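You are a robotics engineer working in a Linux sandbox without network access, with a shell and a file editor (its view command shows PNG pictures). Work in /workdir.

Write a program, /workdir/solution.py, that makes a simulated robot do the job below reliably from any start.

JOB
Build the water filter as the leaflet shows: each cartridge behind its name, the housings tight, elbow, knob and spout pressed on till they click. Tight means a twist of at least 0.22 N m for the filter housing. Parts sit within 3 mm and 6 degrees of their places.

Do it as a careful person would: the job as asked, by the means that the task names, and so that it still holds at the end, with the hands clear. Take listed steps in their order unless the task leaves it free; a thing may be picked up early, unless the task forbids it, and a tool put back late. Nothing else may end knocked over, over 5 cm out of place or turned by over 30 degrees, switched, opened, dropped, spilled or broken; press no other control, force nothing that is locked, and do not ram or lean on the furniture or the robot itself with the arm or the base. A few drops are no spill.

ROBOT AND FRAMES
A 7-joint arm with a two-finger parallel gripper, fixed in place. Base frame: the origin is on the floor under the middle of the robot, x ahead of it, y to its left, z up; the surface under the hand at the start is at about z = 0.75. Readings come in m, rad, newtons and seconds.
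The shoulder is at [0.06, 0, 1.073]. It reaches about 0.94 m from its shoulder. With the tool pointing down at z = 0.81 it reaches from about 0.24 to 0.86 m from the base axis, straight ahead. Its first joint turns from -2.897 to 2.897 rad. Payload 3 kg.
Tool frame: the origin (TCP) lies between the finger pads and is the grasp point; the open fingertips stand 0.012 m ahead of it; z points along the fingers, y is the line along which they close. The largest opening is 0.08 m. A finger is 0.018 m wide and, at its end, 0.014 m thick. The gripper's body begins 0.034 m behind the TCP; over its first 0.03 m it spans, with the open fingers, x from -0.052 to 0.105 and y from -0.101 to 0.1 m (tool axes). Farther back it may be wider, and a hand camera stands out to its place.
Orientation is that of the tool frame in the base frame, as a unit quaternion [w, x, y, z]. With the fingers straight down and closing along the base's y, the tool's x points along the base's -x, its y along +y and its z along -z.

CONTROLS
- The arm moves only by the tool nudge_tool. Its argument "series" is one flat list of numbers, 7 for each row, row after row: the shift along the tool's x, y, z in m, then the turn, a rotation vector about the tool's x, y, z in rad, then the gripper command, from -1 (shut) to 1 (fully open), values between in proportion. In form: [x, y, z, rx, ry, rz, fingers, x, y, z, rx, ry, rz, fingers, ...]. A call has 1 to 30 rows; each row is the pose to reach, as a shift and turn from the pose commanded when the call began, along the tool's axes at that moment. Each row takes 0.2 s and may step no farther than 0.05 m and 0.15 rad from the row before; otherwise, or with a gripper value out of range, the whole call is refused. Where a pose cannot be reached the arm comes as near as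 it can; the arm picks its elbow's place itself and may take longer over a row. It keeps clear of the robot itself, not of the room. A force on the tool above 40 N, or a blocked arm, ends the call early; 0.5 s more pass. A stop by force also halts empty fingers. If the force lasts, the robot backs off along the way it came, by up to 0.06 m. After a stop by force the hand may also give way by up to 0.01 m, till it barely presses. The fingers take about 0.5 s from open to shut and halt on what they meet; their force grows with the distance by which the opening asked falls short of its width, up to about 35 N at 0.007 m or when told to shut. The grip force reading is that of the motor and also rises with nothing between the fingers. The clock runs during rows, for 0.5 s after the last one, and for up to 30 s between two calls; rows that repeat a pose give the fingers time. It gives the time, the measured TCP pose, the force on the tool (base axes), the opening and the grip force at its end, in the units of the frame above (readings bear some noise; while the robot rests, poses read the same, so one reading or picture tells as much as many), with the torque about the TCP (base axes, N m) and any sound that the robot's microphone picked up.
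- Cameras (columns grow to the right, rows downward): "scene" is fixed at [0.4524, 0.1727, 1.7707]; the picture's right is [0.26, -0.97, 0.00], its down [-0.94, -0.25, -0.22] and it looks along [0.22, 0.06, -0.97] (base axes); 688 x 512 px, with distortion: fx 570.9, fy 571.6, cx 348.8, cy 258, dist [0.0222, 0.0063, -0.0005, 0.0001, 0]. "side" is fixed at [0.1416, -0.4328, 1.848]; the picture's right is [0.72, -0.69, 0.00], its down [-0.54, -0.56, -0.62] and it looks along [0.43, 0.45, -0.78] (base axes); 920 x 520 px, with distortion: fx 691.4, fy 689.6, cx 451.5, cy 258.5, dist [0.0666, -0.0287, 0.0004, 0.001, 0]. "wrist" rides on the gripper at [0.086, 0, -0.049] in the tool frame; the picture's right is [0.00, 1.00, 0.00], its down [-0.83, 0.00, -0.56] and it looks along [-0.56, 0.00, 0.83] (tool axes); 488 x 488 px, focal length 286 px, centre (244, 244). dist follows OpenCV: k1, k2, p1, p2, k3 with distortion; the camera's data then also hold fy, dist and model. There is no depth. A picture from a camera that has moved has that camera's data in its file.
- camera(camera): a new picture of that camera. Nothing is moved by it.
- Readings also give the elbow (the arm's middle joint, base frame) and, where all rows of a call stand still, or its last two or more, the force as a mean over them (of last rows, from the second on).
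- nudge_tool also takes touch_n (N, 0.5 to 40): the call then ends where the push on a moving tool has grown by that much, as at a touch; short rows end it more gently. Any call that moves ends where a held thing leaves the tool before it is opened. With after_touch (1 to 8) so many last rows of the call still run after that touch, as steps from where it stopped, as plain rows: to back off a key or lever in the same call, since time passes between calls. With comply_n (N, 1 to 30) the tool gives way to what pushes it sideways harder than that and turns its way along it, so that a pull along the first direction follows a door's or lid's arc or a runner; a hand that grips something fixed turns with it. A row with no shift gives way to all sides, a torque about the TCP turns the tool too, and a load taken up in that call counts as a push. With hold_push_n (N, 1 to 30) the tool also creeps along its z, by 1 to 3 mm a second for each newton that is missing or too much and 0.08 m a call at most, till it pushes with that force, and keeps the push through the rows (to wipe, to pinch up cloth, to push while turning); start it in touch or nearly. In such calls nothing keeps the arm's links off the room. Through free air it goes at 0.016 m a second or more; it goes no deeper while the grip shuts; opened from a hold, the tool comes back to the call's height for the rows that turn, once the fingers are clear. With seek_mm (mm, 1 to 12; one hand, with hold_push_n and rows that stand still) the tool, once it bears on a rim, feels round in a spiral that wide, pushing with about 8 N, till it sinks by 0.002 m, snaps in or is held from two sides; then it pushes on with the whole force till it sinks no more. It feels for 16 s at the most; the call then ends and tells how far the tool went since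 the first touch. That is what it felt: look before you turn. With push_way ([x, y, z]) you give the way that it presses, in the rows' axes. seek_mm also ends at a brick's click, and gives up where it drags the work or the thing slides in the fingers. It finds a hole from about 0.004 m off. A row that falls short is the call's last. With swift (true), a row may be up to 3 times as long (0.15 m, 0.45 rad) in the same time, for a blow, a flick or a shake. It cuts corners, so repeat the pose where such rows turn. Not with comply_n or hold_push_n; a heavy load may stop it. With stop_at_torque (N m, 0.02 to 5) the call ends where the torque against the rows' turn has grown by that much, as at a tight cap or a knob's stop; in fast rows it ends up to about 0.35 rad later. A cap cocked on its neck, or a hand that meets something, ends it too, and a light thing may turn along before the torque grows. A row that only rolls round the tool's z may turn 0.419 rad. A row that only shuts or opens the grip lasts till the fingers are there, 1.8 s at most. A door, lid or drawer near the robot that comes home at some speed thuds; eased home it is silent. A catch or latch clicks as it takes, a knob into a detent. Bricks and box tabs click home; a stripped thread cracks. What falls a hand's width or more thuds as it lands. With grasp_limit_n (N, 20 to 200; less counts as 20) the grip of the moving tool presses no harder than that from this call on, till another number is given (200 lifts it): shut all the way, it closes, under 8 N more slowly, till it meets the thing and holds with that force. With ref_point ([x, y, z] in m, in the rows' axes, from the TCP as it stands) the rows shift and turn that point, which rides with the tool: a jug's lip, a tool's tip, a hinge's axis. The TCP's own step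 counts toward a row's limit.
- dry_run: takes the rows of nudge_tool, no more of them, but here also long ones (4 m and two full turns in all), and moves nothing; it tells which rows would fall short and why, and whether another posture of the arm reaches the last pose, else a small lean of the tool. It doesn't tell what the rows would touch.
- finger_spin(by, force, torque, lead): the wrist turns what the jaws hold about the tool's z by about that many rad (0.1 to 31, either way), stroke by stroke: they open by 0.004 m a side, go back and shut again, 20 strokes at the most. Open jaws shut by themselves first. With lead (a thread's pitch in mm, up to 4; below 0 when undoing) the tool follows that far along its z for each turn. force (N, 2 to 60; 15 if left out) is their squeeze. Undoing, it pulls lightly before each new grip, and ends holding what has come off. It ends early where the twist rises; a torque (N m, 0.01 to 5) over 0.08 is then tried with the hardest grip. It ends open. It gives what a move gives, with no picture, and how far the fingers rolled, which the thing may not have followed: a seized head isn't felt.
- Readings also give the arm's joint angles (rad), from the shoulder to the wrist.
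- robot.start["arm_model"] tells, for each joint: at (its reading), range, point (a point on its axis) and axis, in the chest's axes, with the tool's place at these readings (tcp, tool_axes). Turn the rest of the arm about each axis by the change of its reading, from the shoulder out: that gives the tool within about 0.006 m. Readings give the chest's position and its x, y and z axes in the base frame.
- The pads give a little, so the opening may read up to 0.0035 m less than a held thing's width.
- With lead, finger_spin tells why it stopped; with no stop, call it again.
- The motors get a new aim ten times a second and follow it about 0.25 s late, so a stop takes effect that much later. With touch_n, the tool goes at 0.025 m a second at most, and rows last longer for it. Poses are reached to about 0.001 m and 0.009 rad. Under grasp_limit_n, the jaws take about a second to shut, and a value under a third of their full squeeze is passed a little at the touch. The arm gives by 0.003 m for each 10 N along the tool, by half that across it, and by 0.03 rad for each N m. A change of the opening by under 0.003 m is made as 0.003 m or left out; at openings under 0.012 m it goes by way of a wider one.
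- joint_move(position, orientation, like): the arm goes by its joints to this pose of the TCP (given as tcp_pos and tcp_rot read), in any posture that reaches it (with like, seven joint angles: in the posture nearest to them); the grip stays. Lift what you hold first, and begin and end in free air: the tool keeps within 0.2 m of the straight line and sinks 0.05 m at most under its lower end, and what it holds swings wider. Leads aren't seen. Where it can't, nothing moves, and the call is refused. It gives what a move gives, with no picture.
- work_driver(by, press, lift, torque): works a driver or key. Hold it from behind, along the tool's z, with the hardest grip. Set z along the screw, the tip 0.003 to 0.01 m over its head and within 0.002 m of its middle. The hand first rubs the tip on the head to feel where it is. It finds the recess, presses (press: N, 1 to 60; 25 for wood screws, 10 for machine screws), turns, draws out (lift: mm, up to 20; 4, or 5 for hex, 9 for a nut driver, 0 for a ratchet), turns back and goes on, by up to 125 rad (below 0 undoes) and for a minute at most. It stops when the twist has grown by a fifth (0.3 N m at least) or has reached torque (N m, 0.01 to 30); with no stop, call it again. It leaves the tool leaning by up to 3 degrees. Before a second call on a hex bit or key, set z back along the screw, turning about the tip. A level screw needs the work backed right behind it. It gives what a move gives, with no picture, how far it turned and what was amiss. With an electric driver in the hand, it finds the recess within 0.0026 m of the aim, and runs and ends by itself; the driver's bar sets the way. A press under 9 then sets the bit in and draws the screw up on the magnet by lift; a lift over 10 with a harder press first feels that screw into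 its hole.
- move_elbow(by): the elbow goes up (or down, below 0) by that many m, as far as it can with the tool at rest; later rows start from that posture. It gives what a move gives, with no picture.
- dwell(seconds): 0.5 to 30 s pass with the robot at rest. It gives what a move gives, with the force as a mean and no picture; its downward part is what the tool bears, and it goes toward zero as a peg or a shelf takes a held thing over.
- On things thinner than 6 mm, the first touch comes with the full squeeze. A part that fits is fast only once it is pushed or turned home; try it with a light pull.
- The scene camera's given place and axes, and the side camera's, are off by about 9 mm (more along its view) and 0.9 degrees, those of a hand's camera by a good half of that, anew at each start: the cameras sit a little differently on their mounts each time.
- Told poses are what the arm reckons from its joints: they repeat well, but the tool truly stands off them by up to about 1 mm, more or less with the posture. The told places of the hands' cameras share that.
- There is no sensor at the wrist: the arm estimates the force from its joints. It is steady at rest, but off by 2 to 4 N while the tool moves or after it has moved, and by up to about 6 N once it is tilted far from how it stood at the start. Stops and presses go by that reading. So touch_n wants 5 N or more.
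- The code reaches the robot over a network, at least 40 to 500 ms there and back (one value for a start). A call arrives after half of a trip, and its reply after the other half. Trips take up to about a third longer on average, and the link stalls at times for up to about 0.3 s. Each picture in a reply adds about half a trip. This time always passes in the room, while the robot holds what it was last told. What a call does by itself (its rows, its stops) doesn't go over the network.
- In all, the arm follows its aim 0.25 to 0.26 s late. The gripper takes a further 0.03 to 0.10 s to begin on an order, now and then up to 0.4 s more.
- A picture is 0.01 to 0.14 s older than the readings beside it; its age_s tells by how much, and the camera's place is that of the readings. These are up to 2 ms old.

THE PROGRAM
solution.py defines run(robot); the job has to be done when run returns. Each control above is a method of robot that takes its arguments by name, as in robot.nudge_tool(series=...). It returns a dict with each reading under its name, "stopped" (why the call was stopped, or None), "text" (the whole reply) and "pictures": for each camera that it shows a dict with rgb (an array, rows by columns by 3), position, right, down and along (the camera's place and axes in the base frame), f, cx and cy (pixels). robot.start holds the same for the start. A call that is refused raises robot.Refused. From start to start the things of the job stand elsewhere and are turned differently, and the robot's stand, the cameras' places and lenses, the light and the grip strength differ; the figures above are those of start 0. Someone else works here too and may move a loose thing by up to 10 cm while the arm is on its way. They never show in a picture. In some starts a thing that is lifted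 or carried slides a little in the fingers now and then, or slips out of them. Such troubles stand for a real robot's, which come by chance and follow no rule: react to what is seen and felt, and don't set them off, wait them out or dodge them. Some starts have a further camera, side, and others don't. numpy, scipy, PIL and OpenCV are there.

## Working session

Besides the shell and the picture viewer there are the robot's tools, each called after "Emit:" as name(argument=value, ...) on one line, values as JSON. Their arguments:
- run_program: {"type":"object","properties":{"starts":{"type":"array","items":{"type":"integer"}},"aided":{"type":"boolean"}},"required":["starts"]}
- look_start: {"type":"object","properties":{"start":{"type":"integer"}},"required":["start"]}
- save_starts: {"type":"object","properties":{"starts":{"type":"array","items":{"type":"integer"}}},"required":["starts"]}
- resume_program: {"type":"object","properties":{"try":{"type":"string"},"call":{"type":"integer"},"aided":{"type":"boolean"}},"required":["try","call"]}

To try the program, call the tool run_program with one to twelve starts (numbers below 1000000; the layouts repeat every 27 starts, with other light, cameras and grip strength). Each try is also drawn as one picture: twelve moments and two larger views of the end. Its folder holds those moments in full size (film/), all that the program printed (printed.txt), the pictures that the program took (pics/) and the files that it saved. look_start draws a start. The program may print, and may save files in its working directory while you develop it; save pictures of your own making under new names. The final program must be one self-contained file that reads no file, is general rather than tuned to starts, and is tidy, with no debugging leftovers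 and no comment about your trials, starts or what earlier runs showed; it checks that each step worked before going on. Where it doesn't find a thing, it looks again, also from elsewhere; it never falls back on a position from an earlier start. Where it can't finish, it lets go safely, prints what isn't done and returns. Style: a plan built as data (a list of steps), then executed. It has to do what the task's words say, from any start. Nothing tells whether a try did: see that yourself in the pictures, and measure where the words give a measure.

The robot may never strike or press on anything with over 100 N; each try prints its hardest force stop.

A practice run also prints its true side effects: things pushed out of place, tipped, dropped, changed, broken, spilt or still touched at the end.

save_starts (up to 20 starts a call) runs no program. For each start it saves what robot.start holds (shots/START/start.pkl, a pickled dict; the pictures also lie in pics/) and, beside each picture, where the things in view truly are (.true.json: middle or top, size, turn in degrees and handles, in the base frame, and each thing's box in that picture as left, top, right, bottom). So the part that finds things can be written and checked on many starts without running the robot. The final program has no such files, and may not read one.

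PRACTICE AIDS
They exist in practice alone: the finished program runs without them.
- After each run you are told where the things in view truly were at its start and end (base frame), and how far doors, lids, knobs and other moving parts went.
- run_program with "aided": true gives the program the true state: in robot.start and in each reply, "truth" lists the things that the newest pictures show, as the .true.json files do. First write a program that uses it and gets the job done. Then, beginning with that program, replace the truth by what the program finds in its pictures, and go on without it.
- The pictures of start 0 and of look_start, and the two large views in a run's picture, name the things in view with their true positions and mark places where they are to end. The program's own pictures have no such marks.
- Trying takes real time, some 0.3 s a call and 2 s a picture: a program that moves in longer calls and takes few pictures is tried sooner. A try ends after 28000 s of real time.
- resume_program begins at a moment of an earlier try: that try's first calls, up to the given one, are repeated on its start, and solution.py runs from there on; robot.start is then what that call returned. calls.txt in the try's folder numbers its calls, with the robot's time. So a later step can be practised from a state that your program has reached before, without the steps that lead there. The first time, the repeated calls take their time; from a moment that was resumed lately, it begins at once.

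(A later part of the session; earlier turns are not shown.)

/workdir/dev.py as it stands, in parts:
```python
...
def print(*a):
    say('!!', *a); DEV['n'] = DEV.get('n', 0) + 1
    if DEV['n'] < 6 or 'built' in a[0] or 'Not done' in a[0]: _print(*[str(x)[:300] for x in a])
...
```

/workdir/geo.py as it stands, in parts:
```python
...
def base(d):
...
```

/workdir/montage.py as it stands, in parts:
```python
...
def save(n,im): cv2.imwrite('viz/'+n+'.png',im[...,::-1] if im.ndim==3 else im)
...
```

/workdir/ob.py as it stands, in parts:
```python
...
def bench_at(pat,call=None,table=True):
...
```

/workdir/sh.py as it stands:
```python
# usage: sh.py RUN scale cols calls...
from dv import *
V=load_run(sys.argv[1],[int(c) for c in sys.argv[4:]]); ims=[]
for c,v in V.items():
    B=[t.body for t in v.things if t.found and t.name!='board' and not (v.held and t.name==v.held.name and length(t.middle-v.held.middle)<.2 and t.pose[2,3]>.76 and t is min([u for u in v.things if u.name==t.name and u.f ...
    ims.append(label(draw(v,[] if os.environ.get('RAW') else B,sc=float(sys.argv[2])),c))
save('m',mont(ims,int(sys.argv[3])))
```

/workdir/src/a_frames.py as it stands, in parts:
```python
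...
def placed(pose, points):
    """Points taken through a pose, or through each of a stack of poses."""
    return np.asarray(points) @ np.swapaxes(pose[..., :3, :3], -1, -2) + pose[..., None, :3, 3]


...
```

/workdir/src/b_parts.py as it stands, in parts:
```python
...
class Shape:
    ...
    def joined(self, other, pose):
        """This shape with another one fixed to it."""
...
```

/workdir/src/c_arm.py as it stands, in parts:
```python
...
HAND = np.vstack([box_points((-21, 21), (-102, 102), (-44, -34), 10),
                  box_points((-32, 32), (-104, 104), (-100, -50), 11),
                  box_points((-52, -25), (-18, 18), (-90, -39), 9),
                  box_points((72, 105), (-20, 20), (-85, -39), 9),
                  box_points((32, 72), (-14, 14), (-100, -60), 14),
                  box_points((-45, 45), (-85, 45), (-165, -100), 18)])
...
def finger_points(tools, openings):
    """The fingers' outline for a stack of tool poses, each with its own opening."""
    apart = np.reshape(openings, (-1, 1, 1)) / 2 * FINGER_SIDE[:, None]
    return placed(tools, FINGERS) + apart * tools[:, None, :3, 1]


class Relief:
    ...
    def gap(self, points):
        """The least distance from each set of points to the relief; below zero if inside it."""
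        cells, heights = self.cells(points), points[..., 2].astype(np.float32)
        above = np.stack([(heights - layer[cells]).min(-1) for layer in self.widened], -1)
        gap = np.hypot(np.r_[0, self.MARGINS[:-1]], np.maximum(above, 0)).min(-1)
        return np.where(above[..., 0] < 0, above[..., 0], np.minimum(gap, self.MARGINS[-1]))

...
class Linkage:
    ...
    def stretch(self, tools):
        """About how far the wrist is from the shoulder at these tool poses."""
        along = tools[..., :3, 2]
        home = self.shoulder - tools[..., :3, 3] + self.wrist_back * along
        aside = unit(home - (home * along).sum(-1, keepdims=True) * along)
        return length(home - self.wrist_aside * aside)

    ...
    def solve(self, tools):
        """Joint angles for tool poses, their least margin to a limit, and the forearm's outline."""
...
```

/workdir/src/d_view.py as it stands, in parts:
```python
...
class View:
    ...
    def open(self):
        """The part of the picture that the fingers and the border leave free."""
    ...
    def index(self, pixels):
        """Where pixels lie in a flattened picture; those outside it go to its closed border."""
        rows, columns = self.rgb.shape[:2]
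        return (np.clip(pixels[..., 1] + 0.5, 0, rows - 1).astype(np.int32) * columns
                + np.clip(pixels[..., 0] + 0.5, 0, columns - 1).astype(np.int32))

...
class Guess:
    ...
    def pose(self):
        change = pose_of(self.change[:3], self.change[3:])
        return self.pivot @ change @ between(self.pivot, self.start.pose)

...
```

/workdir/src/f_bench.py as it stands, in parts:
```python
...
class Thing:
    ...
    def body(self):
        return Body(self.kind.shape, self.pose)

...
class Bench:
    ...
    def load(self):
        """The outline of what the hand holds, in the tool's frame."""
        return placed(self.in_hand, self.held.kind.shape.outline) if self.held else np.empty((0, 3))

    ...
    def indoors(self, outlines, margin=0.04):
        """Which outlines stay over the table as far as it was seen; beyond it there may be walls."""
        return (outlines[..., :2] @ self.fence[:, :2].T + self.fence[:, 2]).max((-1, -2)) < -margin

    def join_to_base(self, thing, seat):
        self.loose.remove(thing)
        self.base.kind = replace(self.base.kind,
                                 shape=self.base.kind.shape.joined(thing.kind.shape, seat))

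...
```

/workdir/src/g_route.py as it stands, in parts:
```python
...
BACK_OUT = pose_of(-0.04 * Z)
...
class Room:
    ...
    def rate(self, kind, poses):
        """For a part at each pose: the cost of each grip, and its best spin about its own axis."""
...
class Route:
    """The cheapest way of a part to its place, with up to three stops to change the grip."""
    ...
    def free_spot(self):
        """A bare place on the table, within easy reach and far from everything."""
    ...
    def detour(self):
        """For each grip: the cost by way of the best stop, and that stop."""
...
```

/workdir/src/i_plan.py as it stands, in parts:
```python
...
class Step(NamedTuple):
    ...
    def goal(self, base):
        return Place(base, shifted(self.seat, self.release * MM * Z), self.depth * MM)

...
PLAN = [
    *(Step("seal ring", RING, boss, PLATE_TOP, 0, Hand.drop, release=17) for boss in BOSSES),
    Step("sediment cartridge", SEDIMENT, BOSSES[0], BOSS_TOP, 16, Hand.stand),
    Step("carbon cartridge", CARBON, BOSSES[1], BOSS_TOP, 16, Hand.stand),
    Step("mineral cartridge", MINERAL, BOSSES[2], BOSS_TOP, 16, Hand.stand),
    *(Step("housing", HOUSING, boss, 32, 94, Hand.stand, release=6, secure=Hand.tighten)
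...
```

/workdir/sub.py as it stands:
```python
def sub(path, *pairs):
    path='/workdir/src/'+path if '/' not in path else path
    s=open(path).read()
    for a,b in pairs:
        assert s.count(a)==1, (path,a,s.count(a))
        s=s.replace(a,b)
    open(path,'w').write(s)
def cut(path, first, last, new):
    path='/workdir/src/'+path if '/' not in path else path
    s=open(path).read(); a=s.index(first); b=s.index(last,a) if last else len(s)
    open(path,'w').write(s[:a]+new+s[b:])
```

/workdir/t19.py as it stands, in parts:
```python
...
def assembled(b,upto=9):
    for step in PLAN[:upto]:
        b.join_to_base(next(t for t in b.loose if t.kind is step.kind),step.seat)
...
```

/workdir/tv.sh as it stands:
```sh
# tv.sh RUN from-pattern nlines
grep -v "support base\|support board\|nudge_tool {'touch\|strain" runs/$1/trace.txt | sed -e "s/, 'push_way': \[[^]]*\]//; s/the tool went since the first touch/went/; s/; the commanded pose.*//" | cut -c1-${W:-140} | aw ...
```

```bash
cd /workdir; export OMP_NUM_THREADS=1; W=130 sh tv.sh 017_start32 "STEP spout" 42; W=130 sh tv.sh 017_start34 "STEP spout" 5; grep -n -B6 -A6 "!!" runs/017_start27/trace.txt | cut -c1-220 | head -30
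```

```text
[470] STEP spout t=1303 cpu 140 rss 429
[475]   stayed spout True 0.50 err[-0.6, -1.9, -2.1] z0.747 t94 y-130.0
[475]   grasp spout w26 lean 5.6
[479]   support spout 0.66 err[-0.4, -1.9, -1.4] z0.747 t94 y-130.0
[484]   grasped w=24.8 bias [-0.0, 1.0, 0.0] [0.6, 0.4, 0.8] 0.65
[486]   hold sup 0.50 err[-0.5, -1.5, -2.0] z0.773 t94 y-118.0
[486]   bring to table lean 3.6
[490]   hold [0.0, 0.0, -0.3] [0.0, 0.9, 0.2] sup 0.41 err[-0.3, -1.3, -1.5] z0.762 t94 y-149.0
[493]   hold [0.0, 0.1, -0.5] [-0.0, 0.3, 0.1] sup 0.38 err[-0.8, -1.3, -1.5] z0.747 t94 y-147.0
[497]   feel left 4.2
[504]   stayed spout True 0.53 err[-0.4, -1.2, -1.5] z0.742 t94 y-179.0
[504]   grasp spout w26 lean 4.1
[509]   support spout 0.63 err[0.1, -1.0, -0.5] z0.742 t94 y-179.0
[513]   grasped w=24.8 bias [0.2, 0.7, 0.1] [0.6, 0.6, 0.4] 0.67
[515]   hold sup 0.65 err[0.7, -0.8, -0.2] z0.767 t94 y-179.0
[515]   bring to table lean 3.6
[517]   hold [-0.0, -0.0, 0.3] [0.0, -0.1, 0.2] sup 0.47 err[0.6, -0.6, -0.1] z0.764 t94 y-175.0
[519]   hold sup 0.57 err[0.8, -0.7, -0.2] z0.746 t94 y-174.0
[522]   feel left 3.2
[530]   stayed spout True 0.48 err[0.2, -0.1, -2.3] z0.742 t94 y-179.0
[530]   grasp spout w26 lean 3.9
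[534]   support spout 0.53 err[0.5, -0.2, -2.0] z0.742 t94 y-179.0
[539]   grasped w=24.8 bias [-0.8, 0.3, -0.3] [-0.4, 1.9, 0.5] 0.66
[541]   hold [-0.0, 0.0, 0.4] [-0.0, -0.7, -0.0] sup 0.42 err[1.2, -0.3, -1.2] z0.766 t94 y-168.0
[541]   bring to table lean 4.3
[544]   hold [0.0, 0.0, -0.3] [-0.0, 0.5, -0.1] sup 0.48 err[0.4, 0.3, -2.1] z0.764 t94 y-171.0
[547]   hold [-0.0, -0.1, 0.5] [0.1, 0.0, -0.0] sup 0.43 err[0.5, -0.2, -1.9] z0.749 t93 y-163.0
[551]   feel left 3.2
[559]   stayed spout True 0.47 err[0.2, -0.4, -2.5] z0.742 t94 y180.0
[559]   grasp spout w26 lean 4.0
[563]   support spout 0.59 err[0.2, -0.8, -1.5] z0.742 t94 y180.0
[568]   grasped w=24.8 bias [-0.4, 0.7, -0.9] [0.3, 1.1, 0.6] 0.66
[570]   hold [0.0, -0.0, -0.5] [0.1, -0.1, -0.0] sup 0.43 err[-0.2, -0.1, -1.0] z0.766 t94 y-179.0
[570]   bring to table lean 3.7
[573]   hold sup 0.62 err[-0.1, -0.7, -1.1] z0.764 t93 y-163.0
[575]   hold [-0.0, -0.2, 0.7] [0.2, -0.0, 0.3] sup 0.33 err[-0.5, -0.9, -1.4] z0.746 t94 y-162.0
[578]   feel left 3.5
[584]   stayed spout True 0.47 err[0.3, -1.0, -2.4] z0.742 t94 y-179.0
[584]   grasp spout w26 lean 4.1
[588]   support spout 0.59 err[0.2, -1.5, -1.4] z0.742 t94 y-179.0
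[593]   grasped w=24.8 bias [0.7, 0.8, -0.5] [0.4, 0.2, 0.7] 0.64
[595]   hold [0.0, -0.0, -0.4] [0.0, -0.3, 0.0] sup 0.48 err[-0.2, -0.8, -1.0] z0.766 t94 y-165.0
[442] STEP spout t=1287 cpu 155 rss 430
[449]   stayed spout True 0.59 err[1.6, -0.2, -0.3] z0.75 t94 y-10.0
[449] !! spout: no grip leads to its place
[456]   stayed spout True 0.59 err[1.7, -0.1, -0.5] z0.75 t94 y-10.0
[456] !! spout: no grip leads to its place
11-[54]   grasp seal ring w4 lean 12.0
12-[57]   support seal ring 0.80 err[1.1, 0.6, 1.0] z0.766 t0
13-[61]   grasped w=4.8 bias [0.9, -1.3, 1.2] [1.8, 2.6, -2.0] 0.65
14-[63]   hold [-0.0, -0.1, 0.1] [0.0, 2.4, -1.2] sup 0.34 err[1.6, 0.9, -0.8] z0.79 t3
15-[63]   bring to base lean 12.1
16-[66]   hold [0.0, 0.2, 0.4] [5.6, -7.7, -0.4] sup 0.31 err[0.1, -2.8, -0.4] z0.816 t8
17:[66] !! seal ring: it has slid in the fingers
18-[68]   hold sup 0.48 err[-0.2, -2.4, 0.0] z0.841 t8
19-[68]   bring to base lean 8.0
20-[71]   hold [-0.0, 0.8, 0.5] [1.5, 1.2, -0.4] sup 0.44 err[0.5, -2.2, -1.1] z0.814 t6
21-[71]   support base 0.72 err[1.3, 0.6, 0.7]
22-[74]   hold sup 0.60 err[0.3, -2.3, -1.0] z0.798 t4
23-[74]   support base 0.65 err[1.1, 0.8, 0.8]
--
206-[486]   hold sup 0.69 err[0.6, -1.4, -2.4] z0.802 t2 y-19.0
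207-[486]   support base 0.76 err[0.8, 0.2, 1.3]
208-[492]   pushed (16, 0) [0.6, 0.1, -0.3] F [-1.   0.3  6.9] t=1412
209-[493]     nudge_tool {'hold_push_n': 24, 'push_way': [0.027863860572836942, -0.004733860183342271, 0.9996005181279881]} z=0.9225 F [-6.7, 0.6, 23.1] w 0.0096 heard: snap
210-[496]   pushed (24, 0) [-0.6, 1.0, -1.4] F [-2.9  1.2 14.3] t=1420
211-[503]   inspect spout [0.7, -2.0] 1.2 sup [0.78, 0.69] err[1.4, 1.1, -0.8] z0.78 t0 y-19.0
212:[504] !! The water filter is built.
213-[504] END cpu 153 rss 432
```

```bash
cd /workdir; export OMP_NUM_THREADS=1; python t19.py 017_start32:475 017_start32:504 017_start32:530 017_start34:449; RAW=1 python sh.py 017_start34 1 2 445 449; cp viz/m.png viz/m1.png;  RAW=1 python sh.py 017_start32 1 2 502 504; python -c "
from PIL import Image
import numpy as np
a=Image.open('viz/m1.png'); b=Image.open('viz/m.png'); im=Image.new('RGB',(max(a.width,b.width),a.height+b.height)); im.paste(a,(0,0)); im.paste(b,(0,a.height)); im.save('viz/m.png')"
```

```text
Traceback (most recent call last):
  File "/workdir/t19.py", line 23, in <module>
    pat,call=a.split(':'); b,V=bench_at(pat,int(call)); assembled(b); print(pat,'heaps',len(b.heaps),'clear',len(b.clear))
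                                                        ~~~~~~~~~^^^
  File "/workdir/t19.py", line 6, in assembled
    b.join_to_base(next(t for t in b.loose if t.kind is step.kind),step.seat)
                   ~~~~^^^^^^^^^^^^^^^^^^^^^^^^^^^^^^^^^^^^^^^^^^^
StopIteration
```

View /workdir/viz/m.png

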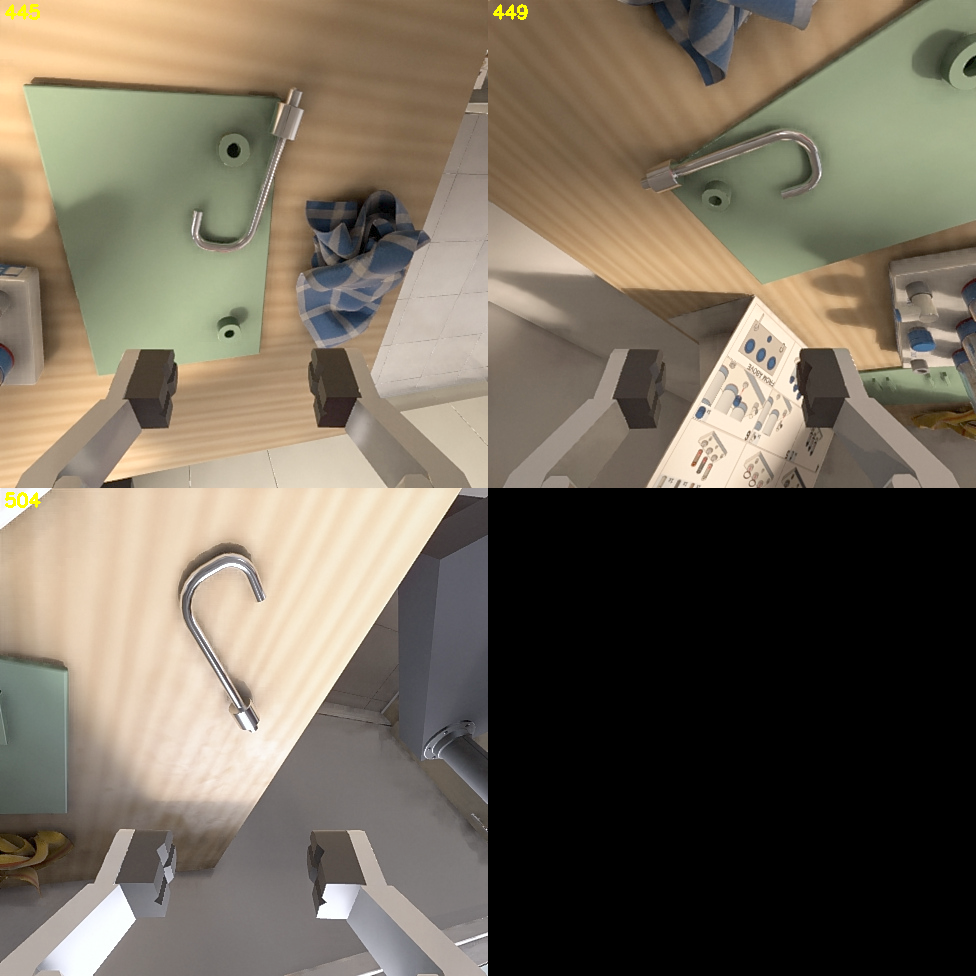

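```bash
cd /workdir; export OMP_NUM_THREADS=1; python - <<'E'
from sub import *
sub('/workdir/t19.py',("""        b.join_to_base(next(t for t in b.loose if t.kind is step.kind),step.seat)
""","""        n=sum(s.kind is step.kind for s in PLAN[PLAN.index(step):]); T=[t for t in b.loose if t.kind is step.kind]
        if len(T)>=n: b.join_to_base(T[0],step.seat)
        else: b.base.kind=replace(b.base.kind,shape=b.base.kind.shape.joined(step.kind.shape,step.seat))
"""))
E
python t19.py 017_start32:475 017_start32:504 017_start32:530 017_start34:449
cat > t25.py <<'E'
from t19 import *
pat,call=sys.argv[1].split(':'); b,V=bench_at(pat,int(call)); assembled(b,11); th=b.loose[-1]; r=Route(b,th,PLAN[-1].goal(b.base)); L=b.arm.linkage
print(th.pose, 'spot',r.free_spot())
def why(tool,o):
    tools=tool[None]; st=max(L.stretch(tool),L.stretch(tool@BACK_OUT)); F=finger_points(tools,o); H=placed(tools,HAND); j,m,fa=L.solve(tools); back=BACK_OUT[2,3]*tools[:,None,:3,2]; body=np.concatenate([H,fa],1)
    return f'tilt {np.degrees(np.arccos(-tool[2,2])):.0f} y {tool[2,1]:.2f} st {st:.3f} fing {r.room.firm.gap(F)[0]*1000:.1f} hand {r.room.firm.gap(H)[0]*1000:.0f} arm {r.room.firm.gap(fa)[0]*1000:.0f} m {m[0]:.2f} in {b.indoors(body[:, ::7] + back, 0.02)[0]} heap {r.room.heaped.gap(body)[0]*1000:.0f}'
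c=r.room.rate(th.kind,[th.pose])[0][0]
for k,g in enumerate(th.kind.grips):
    t=th.pose@g.tool
    if t[2,2]<-.4 and abs(t[2,1])<.3: print(k,'w%.0f'%(g.width*1000),(g.tool[:3,3]*1000).round(),why(t,g.opening),'cost %.0f direct %.0f detour %.0f'%(c[k],r.direct[k],r.detour[0][k]))
E
python t25.py 017_start34:449;  python t25.py 017_start32:504
```

```text
017_start32 heaps 12735 clear 3168
   spout r 0.80  <0> [w26 l5 1->l4 table] [w10 l29 1->l65 holder] [w10 l1 0->l0 goal 0] 7s
017_start32 heaps 12735 clear 3168
   spout r 0.43  <0> [w10 l29 1->l65 holder] [w10 l1 0->l0 goal 0] 3s
017_start32 heaps 12735 clear 3168
   spout r 0.43  <0> [w10 l28 1->l65 holder] [w10 l1 0->l0 goal 0] 3s
017_start34 heaps 13194 clear 3285
   spout r 0.80  <0> FAIL no grip leads to its place grips here 0 min inf detour 8 2s
[[ 0.069 -0.188 -0.98   0.88 ]
 [ 0.012 -0.982  0.19  -0.344]
 [-0.998 -0.024 -0.065  0.773]
 [ 0.     0.     0.     1.   ]] spot [ 0.42 -0.27  0.75]
2 w10 [ -5.   0. 118.] tilt 29 y -0.02 st 0.622 fing -3.8 hand 20 arm 22 m -0.27 in True heap 2 cost inf direct inf detour 13
3 w10 [ -6.   0. 119.] tilt 29 y -0.02 st 0.621 fing -2.1 hand 22 arm 22 m -0.27 in True heap 2 cost inf direct inf detour 13
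4 w10 [ -8.   0. 120.] tilt 29 y -0.02 st 0.619 fing -0.3 hand 22 arm 22 m -0.28 in True heap 3 cost inf direct inf detour 13
5 w10 [ -4.   0. 119.] tilt 39 y -0.02 st 0.610 fing -4.4 hand 9 arm 22 m 0.39 in True heap -3 cost inf direct inf detour 12
6 w10 [ -6.   0. 120.] tilt 39 y -0.02 st 0.608 fing -2.9 hand 10 arm 22 m 0.39 in True heap -9 cost inf direct inf detour 12
7 w10 [ -7.   0. 121.] tilt 39 y -0.02 st 0.606 fing -1.4 hand 12 arm 22 m 0.40 in True heap -15 cost inf direct inf detour 13
8 w10 [ -4.   0. 120.] tilt 49 y -0.02 st 0.605 fing -4.7 hand -3 arm 22 m 0.70 in True heap -29 cost inf direct inf detour 12
9 w10 [ -5.   0. 121.] tilt 49 y -0.02 st 0.604 fing -3.4 hand -2 arm 22 m 0.71 in True heap -16 cost inf direct inf detour 12
10 w10 [ -6.   0. 122.] tilt 49 y -0.02 st 0.602 fing -2.1 hand -1 arm 22 m 0.71 in True heap -14 cost inf direct 8 detour 12
29 w10 [ -4.   0. 120.] tilt 49 y 0.02 st 0.605 fing -4.7 hand -43 arm 22 m 0.70 in True heap -43 cost inf direct inf detour 12
30 w10 [ -5.   0. 121.] tilt 49 y 0.02 st 0.604 fing -3.4 hand -42 arm 22 m 0.71 in True heap -42 cost inf direct inf detour 12
31 w10 [ -6.   0. 122.] tilt 49 y 0.02 st 0.602 fing -2.1 hand -41 arm 22 m 0.71 in True heap -41 cost inf direct 8 detour 12
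32 w10 [ -4.   0. 119.] tilt 39 y 0.02 st 0.610 fing -4.4 hand -25 arm 22 m 0.70 in True heap -25 cost inf direct inf detour 12
33 w10 [ -6.   0. 120.] tilt 39 y 0.02 st 0.608 fing -2.9 hand -23 arm 22 m 0.70 in True heap -23 cost inf direct inf detour 12
34 w10 [ -7.   0. 121.] tilt 39 y 0.02 st 0.606 fing -1.4 hand -22 arm 22 m 0.70 in True heap -22 cost inf direct inf detour 13
35 w10 [ -5.   0. 118.] tilt 29 y 0.02 st 0.622 fing -3.8 hand -5 arm 22 m 0.73 in True heap -5 cost inf direct inf detour 13
36 w10 [ -6.   0. 119.] tilt 29 y 0.02 st 0.621 fing -2.1 hand -3 arm 22 m 0.74 in True heap -3 cost inf direct inf detour 13
37 w10 [ -8.   0. 120.] tilt 29 y 0.02 st 0.619 fing -0.3 hand -2 arm 22 m 0.75 in True heap -2 cost inf direct inf detour 13
38 w10 [ -5.   0. 104.] tilt 29 y -0.02 st 0.635 fing -2.8 hand 21 arm 22 m -0.20 in True heap -4 cost inf direct inf detour 13
39 w10 [ -6.   0. 105.] tilt 29 y -0.02 st 0.633 fing -1.1 hand 22 arm 22 m -0.20 in True heap -2 cost inf direct inf detour 13
40 w10 [ -8.   0. 106.] tilt 29 y -0.02 st 0.632 fing 0.7 hand 22 arm 22 m -0.21 in True heap -0 cost inf direct inf detour 13
41 w10 [ -4.   0. 105.] tilt 34 y -0.02 st 0.627 fing -3.2 hand 15 arm 22 m -0.08 in True heap 2 cost inf direct inf detour 12
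42 w10 [ -6.   0. 106.] tilt 34 y -0.02 st 0.626 fing -1.5 hand 17 arm 22 m -0.07 in True heap -4 cost inf direct inf detour 13
43 w10 [ -8.   0. 107.] tilt 34 y -0.02 st 0.625 fing 0.2 hand 19 arm 22 m -0.07 in True heap -2 cost inf direct inf detour 13
56 w10 [ -4.   0. 105.] tilt 34 y 0.02 st 0.627 fing -3.2 hand -14 arm 22 m 0.69 in True heap -14 cost inf direct inf detour 12
57 w10 [ -6.   0. 106.] tilt 34 y 0.02 st 0.626 fing -1.5 hand -12 arm 22 m 0.70 in True heap -12 cost inf direct inf detour 13
58 w10 [ -8.   0. 107.] tilt 34 y 0.02 st 0.625 fing 0.2 hand -11 arm 22 m 0.70 in True heap -11 cost inf direct inf detour 13
59 w10 [ -5.   0. 104.] tilt 29 y 0.02 st 0.635 fing -2.8 hand -4 arm 22 m 0.70 in True heap -4 cost inf direct inf detour 13
60 w10 [ -6.   0. 105.] tilt 29 y 0.02 st 0.633 fing -1.1 hand -3 arm 22 m 0.71 in True heap -3 cost inf direct inf detour 13
61 w10 [ -8.   0. 106.] tilt 29 y 0.02 st 0.632 fing 0.7 hand -1 arm 22 m 0.71 in True heap -1 cost inf direct inf detour 13
62 w26 [-4.  0. 29.] tilt 4 y -0.02 st 0.767 fing 4.5 hand 22 arm -54 m -1.00 in True heap -54 cost inf direct inf detour 24
63 w26 [-8.  0. 29.] tilt 4 y -0.02 st 0.766 fing 7.2 hand 22 arm 22 m -1.00 in True heap 22 cost inf direct inf detour 24
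64 w26 [-4. -0. 29.] tilt 4 y 0.02 st 0.767 fing 4.5 hand 22 arm -54 m -1.00 in True heap -54 cost inf direct inf detour 24
65 w26 [-8. -0. 29.] tilt 4 y 0.02 st 0.766 fing 7.2 hand 22 arm 22 m -1.00 in True heap 22 cost inf direct inf detour 24
66 w26 [-4.  0. 29.] tilt 4 y -0.02 st 0.767 fing 5.3 hand 22 arm -54 m -1.00 in True heap -54 cost inf direct inf detour 26
67 w26 [-8.  0. 29.] tilt 4 y -0.02 st 0.766 fing 8.0 hand 22 arm 22 m -1.00 in True heap 22 cost inf direct inf detour 26
68 w26 [-4. -0. 29.] tilt 4 y 0.02 st 0.767 fing 5.3 hand 22 arm -54 m -1.00 in True heap -54 cost inf direct inf detour 26
69 w26 [-8. -0. 29.] tilt 4 y 0.02 st 0.766 fing 8.0 hand 22 arm 22 m -1.00 in True heap 22 cost inf direct inf detour 26
78 w10 [-9.  0. 70.] tilt 4 y -0.02 st 0.727 fing -7.4 hand 22 arm 22 m -1.00 in True heap 15 cost inf direct inf detour 25
79 w10 [-10.   0.  70.] tilt 4 y -0.02 st 0.727 fing -5.9 hand 22 arm 22 m -1.00 in True heap 16 cost inf direct inf detour 25
80 w10 [-9. -0. 70.] tilt 4 y 0.02 st 0.727 fing -7.4 hand 22 arm 22 m -1.00 in True heap 15 cost inf direct inf detour 25
81 w10 [-10.  -0.  70.] tilt 4 y 0.02 st 0.727 fing -5.9 hand 22 arm 22 m -1.00 in True heap 16 cost inf direct inf detour 25
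82 w10 [-9.  0. 70.] tilt 4 y -0.02 st 0.727 fing 2.0 hand 22 arm 22 m -1.00 in True heap 15 cost inf direct inf detour 27
83 w10 [-10.   0.  70.] tilt 4 y -0.02 st 0.727 fing 2.0 hand 22 arm 22 m -1.00 in True heap 16 cost inf direct inf detour 27
84 w10 [-9. -0. 70.] tilt 4 y 0.02 st 0.727 fing 2.0 hand 22 arm 22 m -1.00 in True heap 15 cost inf direct inf detour 27
85 w10 [-10.  -0.  70.] tilt 4 y 0.02 st 0.727 fing 2.0 hand 22 arm 22 m -1.00 in True heap 16 cost inf direct inf detour 27
[[-0.064  0.01   0.998  0.094]
 [-0.001  1.    -0.01   0.445]
 [-0.998 -0.002 -0.064  0.765]
 [ 0.     0.     0.     1.   ]] spot [0.51 0.02 0.75]
2 w10 [ -5.   0. 118.] tilt 29 y -0.00 st 0.440 fing -2.5 hand 22 arm 22 m 0.77 in True heap 22 cost inf direct inf detour 13
3 w10 [ -6.   0. 119.] tilt 29 y -0.00 st 0.440 fing -0.7 hand 22 arm 22 m 0.77 in True heap 22 cost inf direct inf detour 13
4 w10 [ -8.   0. 120.] tilt 29 y -0.00 st 0.440 fing 1.0 hand 22 arm 22 m 0.77 in True heap 22 cost 1 direct inf detour 13
5 w10 [ -4.   0. 119.] tilt 39 y -0.00 st 0.465 fing -3.1 hand 10 arm 22 m 0.85 in True heap 10 cost inf direct inf detour 12
6 w10 [ -6.   0. 120.] tilt 39 y -0.00 st 0.466 fing -1.5 hand 11 arm 22 m 0.85 in True heap 11 cost inf direct inf detour 12
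7 w10 [ -7.   0. 121.] tilt 39 y -0.00 st 0.466 fing 0.0 hand 13 arm 22 m 0.85 in True heap 13 cost inf direct inf detour 13
8 w10 [ -4.   0. 120.] tilt 49 y -0.00 st 0.492 fing -3.4 hand -2 arm 22 m 0.94 in True heap -2 cost inf direct inf detour 12
9 w10 [ -5.   0. 121.] tilt 49 y -0.00 st 0.493 fing -2.1 hand -1 arm 22 m 0.94 in True heap -1 cost inf direct inf detour 12
10 w10 [ -6.   0. 122.] tilt 49 y -0.00 st 0.494 fing -0.8 hand 1 arm 22 m 0.94 in True heap 1 cost inf direct 10 detour 12
29 w10 [ -4.   0. 120.] tilt 49 y 0.00 st 0.492 fing -3.4 hand -56 arm 22 m 0.90 in True heap -56 cost inf direct inf detour 12
30 w10 [ -5.   0. 121.] tilt 49 y 0.00 st 0.493 fing -2.1 hand -54 arm 22 m 0.90 in True heap -54 cost inf direct inf detour 12
31 w10 [ -6.   0. 122.] tilt 49 y 0.00 st 0.494 fing -0.8 hand -53 arm 22 m 0.90 in True heap -64 cost inf direct 8 detour 12
32 w10 [ -4.   0. 119.] tilt 39 y 0.00 st 0.465 fing -3.1 hand -33 arm 22 m 0.85 in True heap -33 cost inf direct inf detour 12
33 w10 [ -6.   0. 120.] tilt 39 y 0.00 st 0.466 fing -1.5 hand -32 arm 22 m 0.85 in True heap -32 cost inf direct inf detour 12
34 w10 [ -7.   0. 121.] tilt 39 y 0.00 st 0.466 fing 0.0 hand -30 arm 22 m 0.85 in True heap -30 cost inf direct inf detour 13
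35 w10 [ -5.   0. 118.] tilt 29 y 0.00 st 0.440 fing -2.5 hand -12 arm 22 m 0.77 in True heap -12 cost inf direct inf detour 13
36 w10 [ -6.   0. 119.] tilt 29 y 0.00 st 0.440 fing -0.7 hand -10 arm 22 m 0.77 in True heap -10 cost inf direct inf detour 13
37 w10 [ -8.   0. 120.] tilt 29 y 0.00 st 0.440 fing 1.0 hand -8 arm 22 m 0.77 in True heap -8 cost inf direct inf detour 13
38 w10 [ -5.   0. 104.] tilt 29 y -0.00 st 0.433 fing -1.6 hand 22 arm 22 m 0.75 in True heap 22 cost inf direct inf detour 13
39 w10 [ -6.   0. 105.] tilt 29 y -0.00 st 0.433 fing 0.2 hand 22 arm 22 m 0.75 in True heap 22 cost inf direct inf detour 13
40 w10 [ -8.   0. 106.] tilt 29 y -0.00 st 0.433 fing 1.9 hand 22 arm 22 m 0.75 in True heap 22 cost 1 direct inf detour 13
41 w10 [ -4.   0. 105.] tilt 34 y -0.00 st 0.445 fing -1.9 hand 17 arm 22 m 0.79 in True heap 17 cost inf direct inf detour 12
42 w10 [ -6.   0. 106.] tilt 34 y -0.00 st 0.445 fing -0.3 hand 18 arm 22 m 0.79 in True heap 18 cost inf direct inf detour 13
43 w10 [ -8.   0. 107.] tilt 34 y -0.00 st 0.445 fing 1.4 hand 20 arm 22 m 0.79 in True heap 20 cost 1 direct inf detour 13
56 w10 [ -4.   0. 105.] tilt 34 y 0.00 st 0.445 fing -1.9 hand -13 arm 22 m 0.79 in True heap -13 cost inf direct inf detour 12
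57 w10 [ -6.   0. 106.] tilt 34 y 0.00 st 0.445 fing -0.3 hand -11 arm 22 m 0.79 in True heap -11 cost inf direct inf detour 13
58 w10 [ -8.   0. 107.] tilt 34 y 0.00 st 0.445 fing 1.4 hand -9 arm 22 m 0.79 in True heap -9 cost inf direct inf detour 13
59 w10 [ -5.   0. 104.] tilt 29 y 0.00 st 0.433 fing -1.6 hand -3 arm 22 m 0.75 in True heap -3 cost inf direct inf detour 13
60 w10 [ -6.   0. 105.] tilt 29 y 0.00 st 0.433 fing 0.2 hand -1 arm 22 m 0.75 in True heap -1 cost inf direct inf detour 13
61 w10 [ -8.   0. 106.] tilt 29 y 0.00 st 0.433 fing 1.9 hand 1 arm 22 m 0.75 in True heap 1 cost inf direct inf detour 13
62 w26 [-4.  0. 29.] tilt 4 y -0.00 st 0.376 fing 5.2 hand 22 arm 22 m 0.52 in True heap 22 cost 0 direct inf detour 24
63 w26 [-8.  0. 29.] tilt 4 y -0.00 st 0.375 fing 9.1 hand 22 arm 22 m 0.52 in True heap 22 cost 0 direct inf detour 24
64 w26 [-4. -0. 29.] tilt 4 y 0.00 st 0.376 fing 5.2 hand 22 arm 22 m 0.52 in True heap 22 cost 0 direct inf detour 24
65 w26 [-8. -0. 29.] tilt 4 y 0.00 st 0.375 fing 9.1 hand 22 arm 22 m 0.52 in True heap 22 cost 0 direct inf detour 24
66 w26 [-4.  0. 29.] tilt 4 y -0.00 st 0.376 fing 5.2 hand 22 arm 22 m 0.52 in True heap 22 cost 0 direct inf detour 26
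67 w26 [-8.  0. 29.] tilt 4 y -0.00 st 0.375 fing 9.1 hand 22 arm 22 m 0.52 in True heap 22 cost 0 direct inf detour 26
68 w26 [-4. -0. 29.] tilt 4 y 0.00 st 0.376 fing 5.2 hand 22 arm 22 m 0.52 in True heap 22 cost 0 direct inf detour 26
69 w26 [-8. -0. 29.] tilt 4 y 0.00 st 0.375 fing 9.1 hand 22 arm 22 m 0.52 in True heap 22 cost 0 direct inf detour 26
78 w10 [-9.  0. 70.] tilt 4 y -0.00 st 0.384 fing 7.4 hand 22 arm 22 m 0.54 in True heap 22 cost 0 direct inf detour 25
79 w10 [-10.   0.  70.] tilt 4 y -0.00 st 0.383 fing 8.9 hand 22 arm 22 m 0.54 in True heap 22 cost 0 direct inf detour 25
80 w10 [-9. -0. 70.] tilt 4 y 0.00 st 0.384 fing 7.4 hand 22 arm 22 m 0.54 in True heap 22 cost 0 direct inf detour 25
81 w10 [-10.  -0.  70.] tilt 4 y 0.00 st 0.383 fing 8.9 hand 22 arm 22 m 0.54 in True heap 22 cost 0 direct inf detour 25
82 w10 [-9.  0. 70.] tilt 4 y -0.00 st 0.384 fing 7.4 hand 22 arm 22 m 0.54 in True heap 22 cost 0 direct inf detour 27
83 w10 [-10.   0.  70.] tilt 4 y -0.00 st 0.383 fing 8.9 hand 22 arm 22 m 0.54 in True heap 22 cost 0 direct inf detour 27
84 w10 [-9. -0. 70.] tilt 4 y 0.00 st 0.384 fing 7.4 hand 22 arm 22 m 0.54 in True heap 22 cost 0 direct inf detour 27
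85 w10 [-10.  -0.  70.] tilt 4 y 0.00 st 0.383 fing 8.9 hand 22 arm 22 m 0.54 in True heap 22 cost 0 direct inf detour 27
```

```bash
cd /workdir; export OMP_NUM_THREADS=1; RAW=1 python sh.py 017_start31 1.4 2 160 163; python - <<'E'
import pickle
log=pickle.load(open('/workdir/runs/017_start31/log.pkl','rb'))
for c in (140,163): print([t for t in log[c][2]['truth'] if 'sediment' in t['name']])
E
```

```text
[{'name': 'sediment cartridge', 'centre': [0.763, 0.476, 0.803], 'size': [0.042, 0.042, 0.09], 'yaw': 91.0, 'tilt': 0, 'foot_top_z': [0.758, 0.848]}]
[{'name': 'sediment cartridge', 'centre': [0.841, 0.324, 0.772], 'size': [0.042, 0.042, 0.09], 'yaw': -179.0, 'tilt': 90, 'foot_top_z': [0.748, 0.796]}]
```

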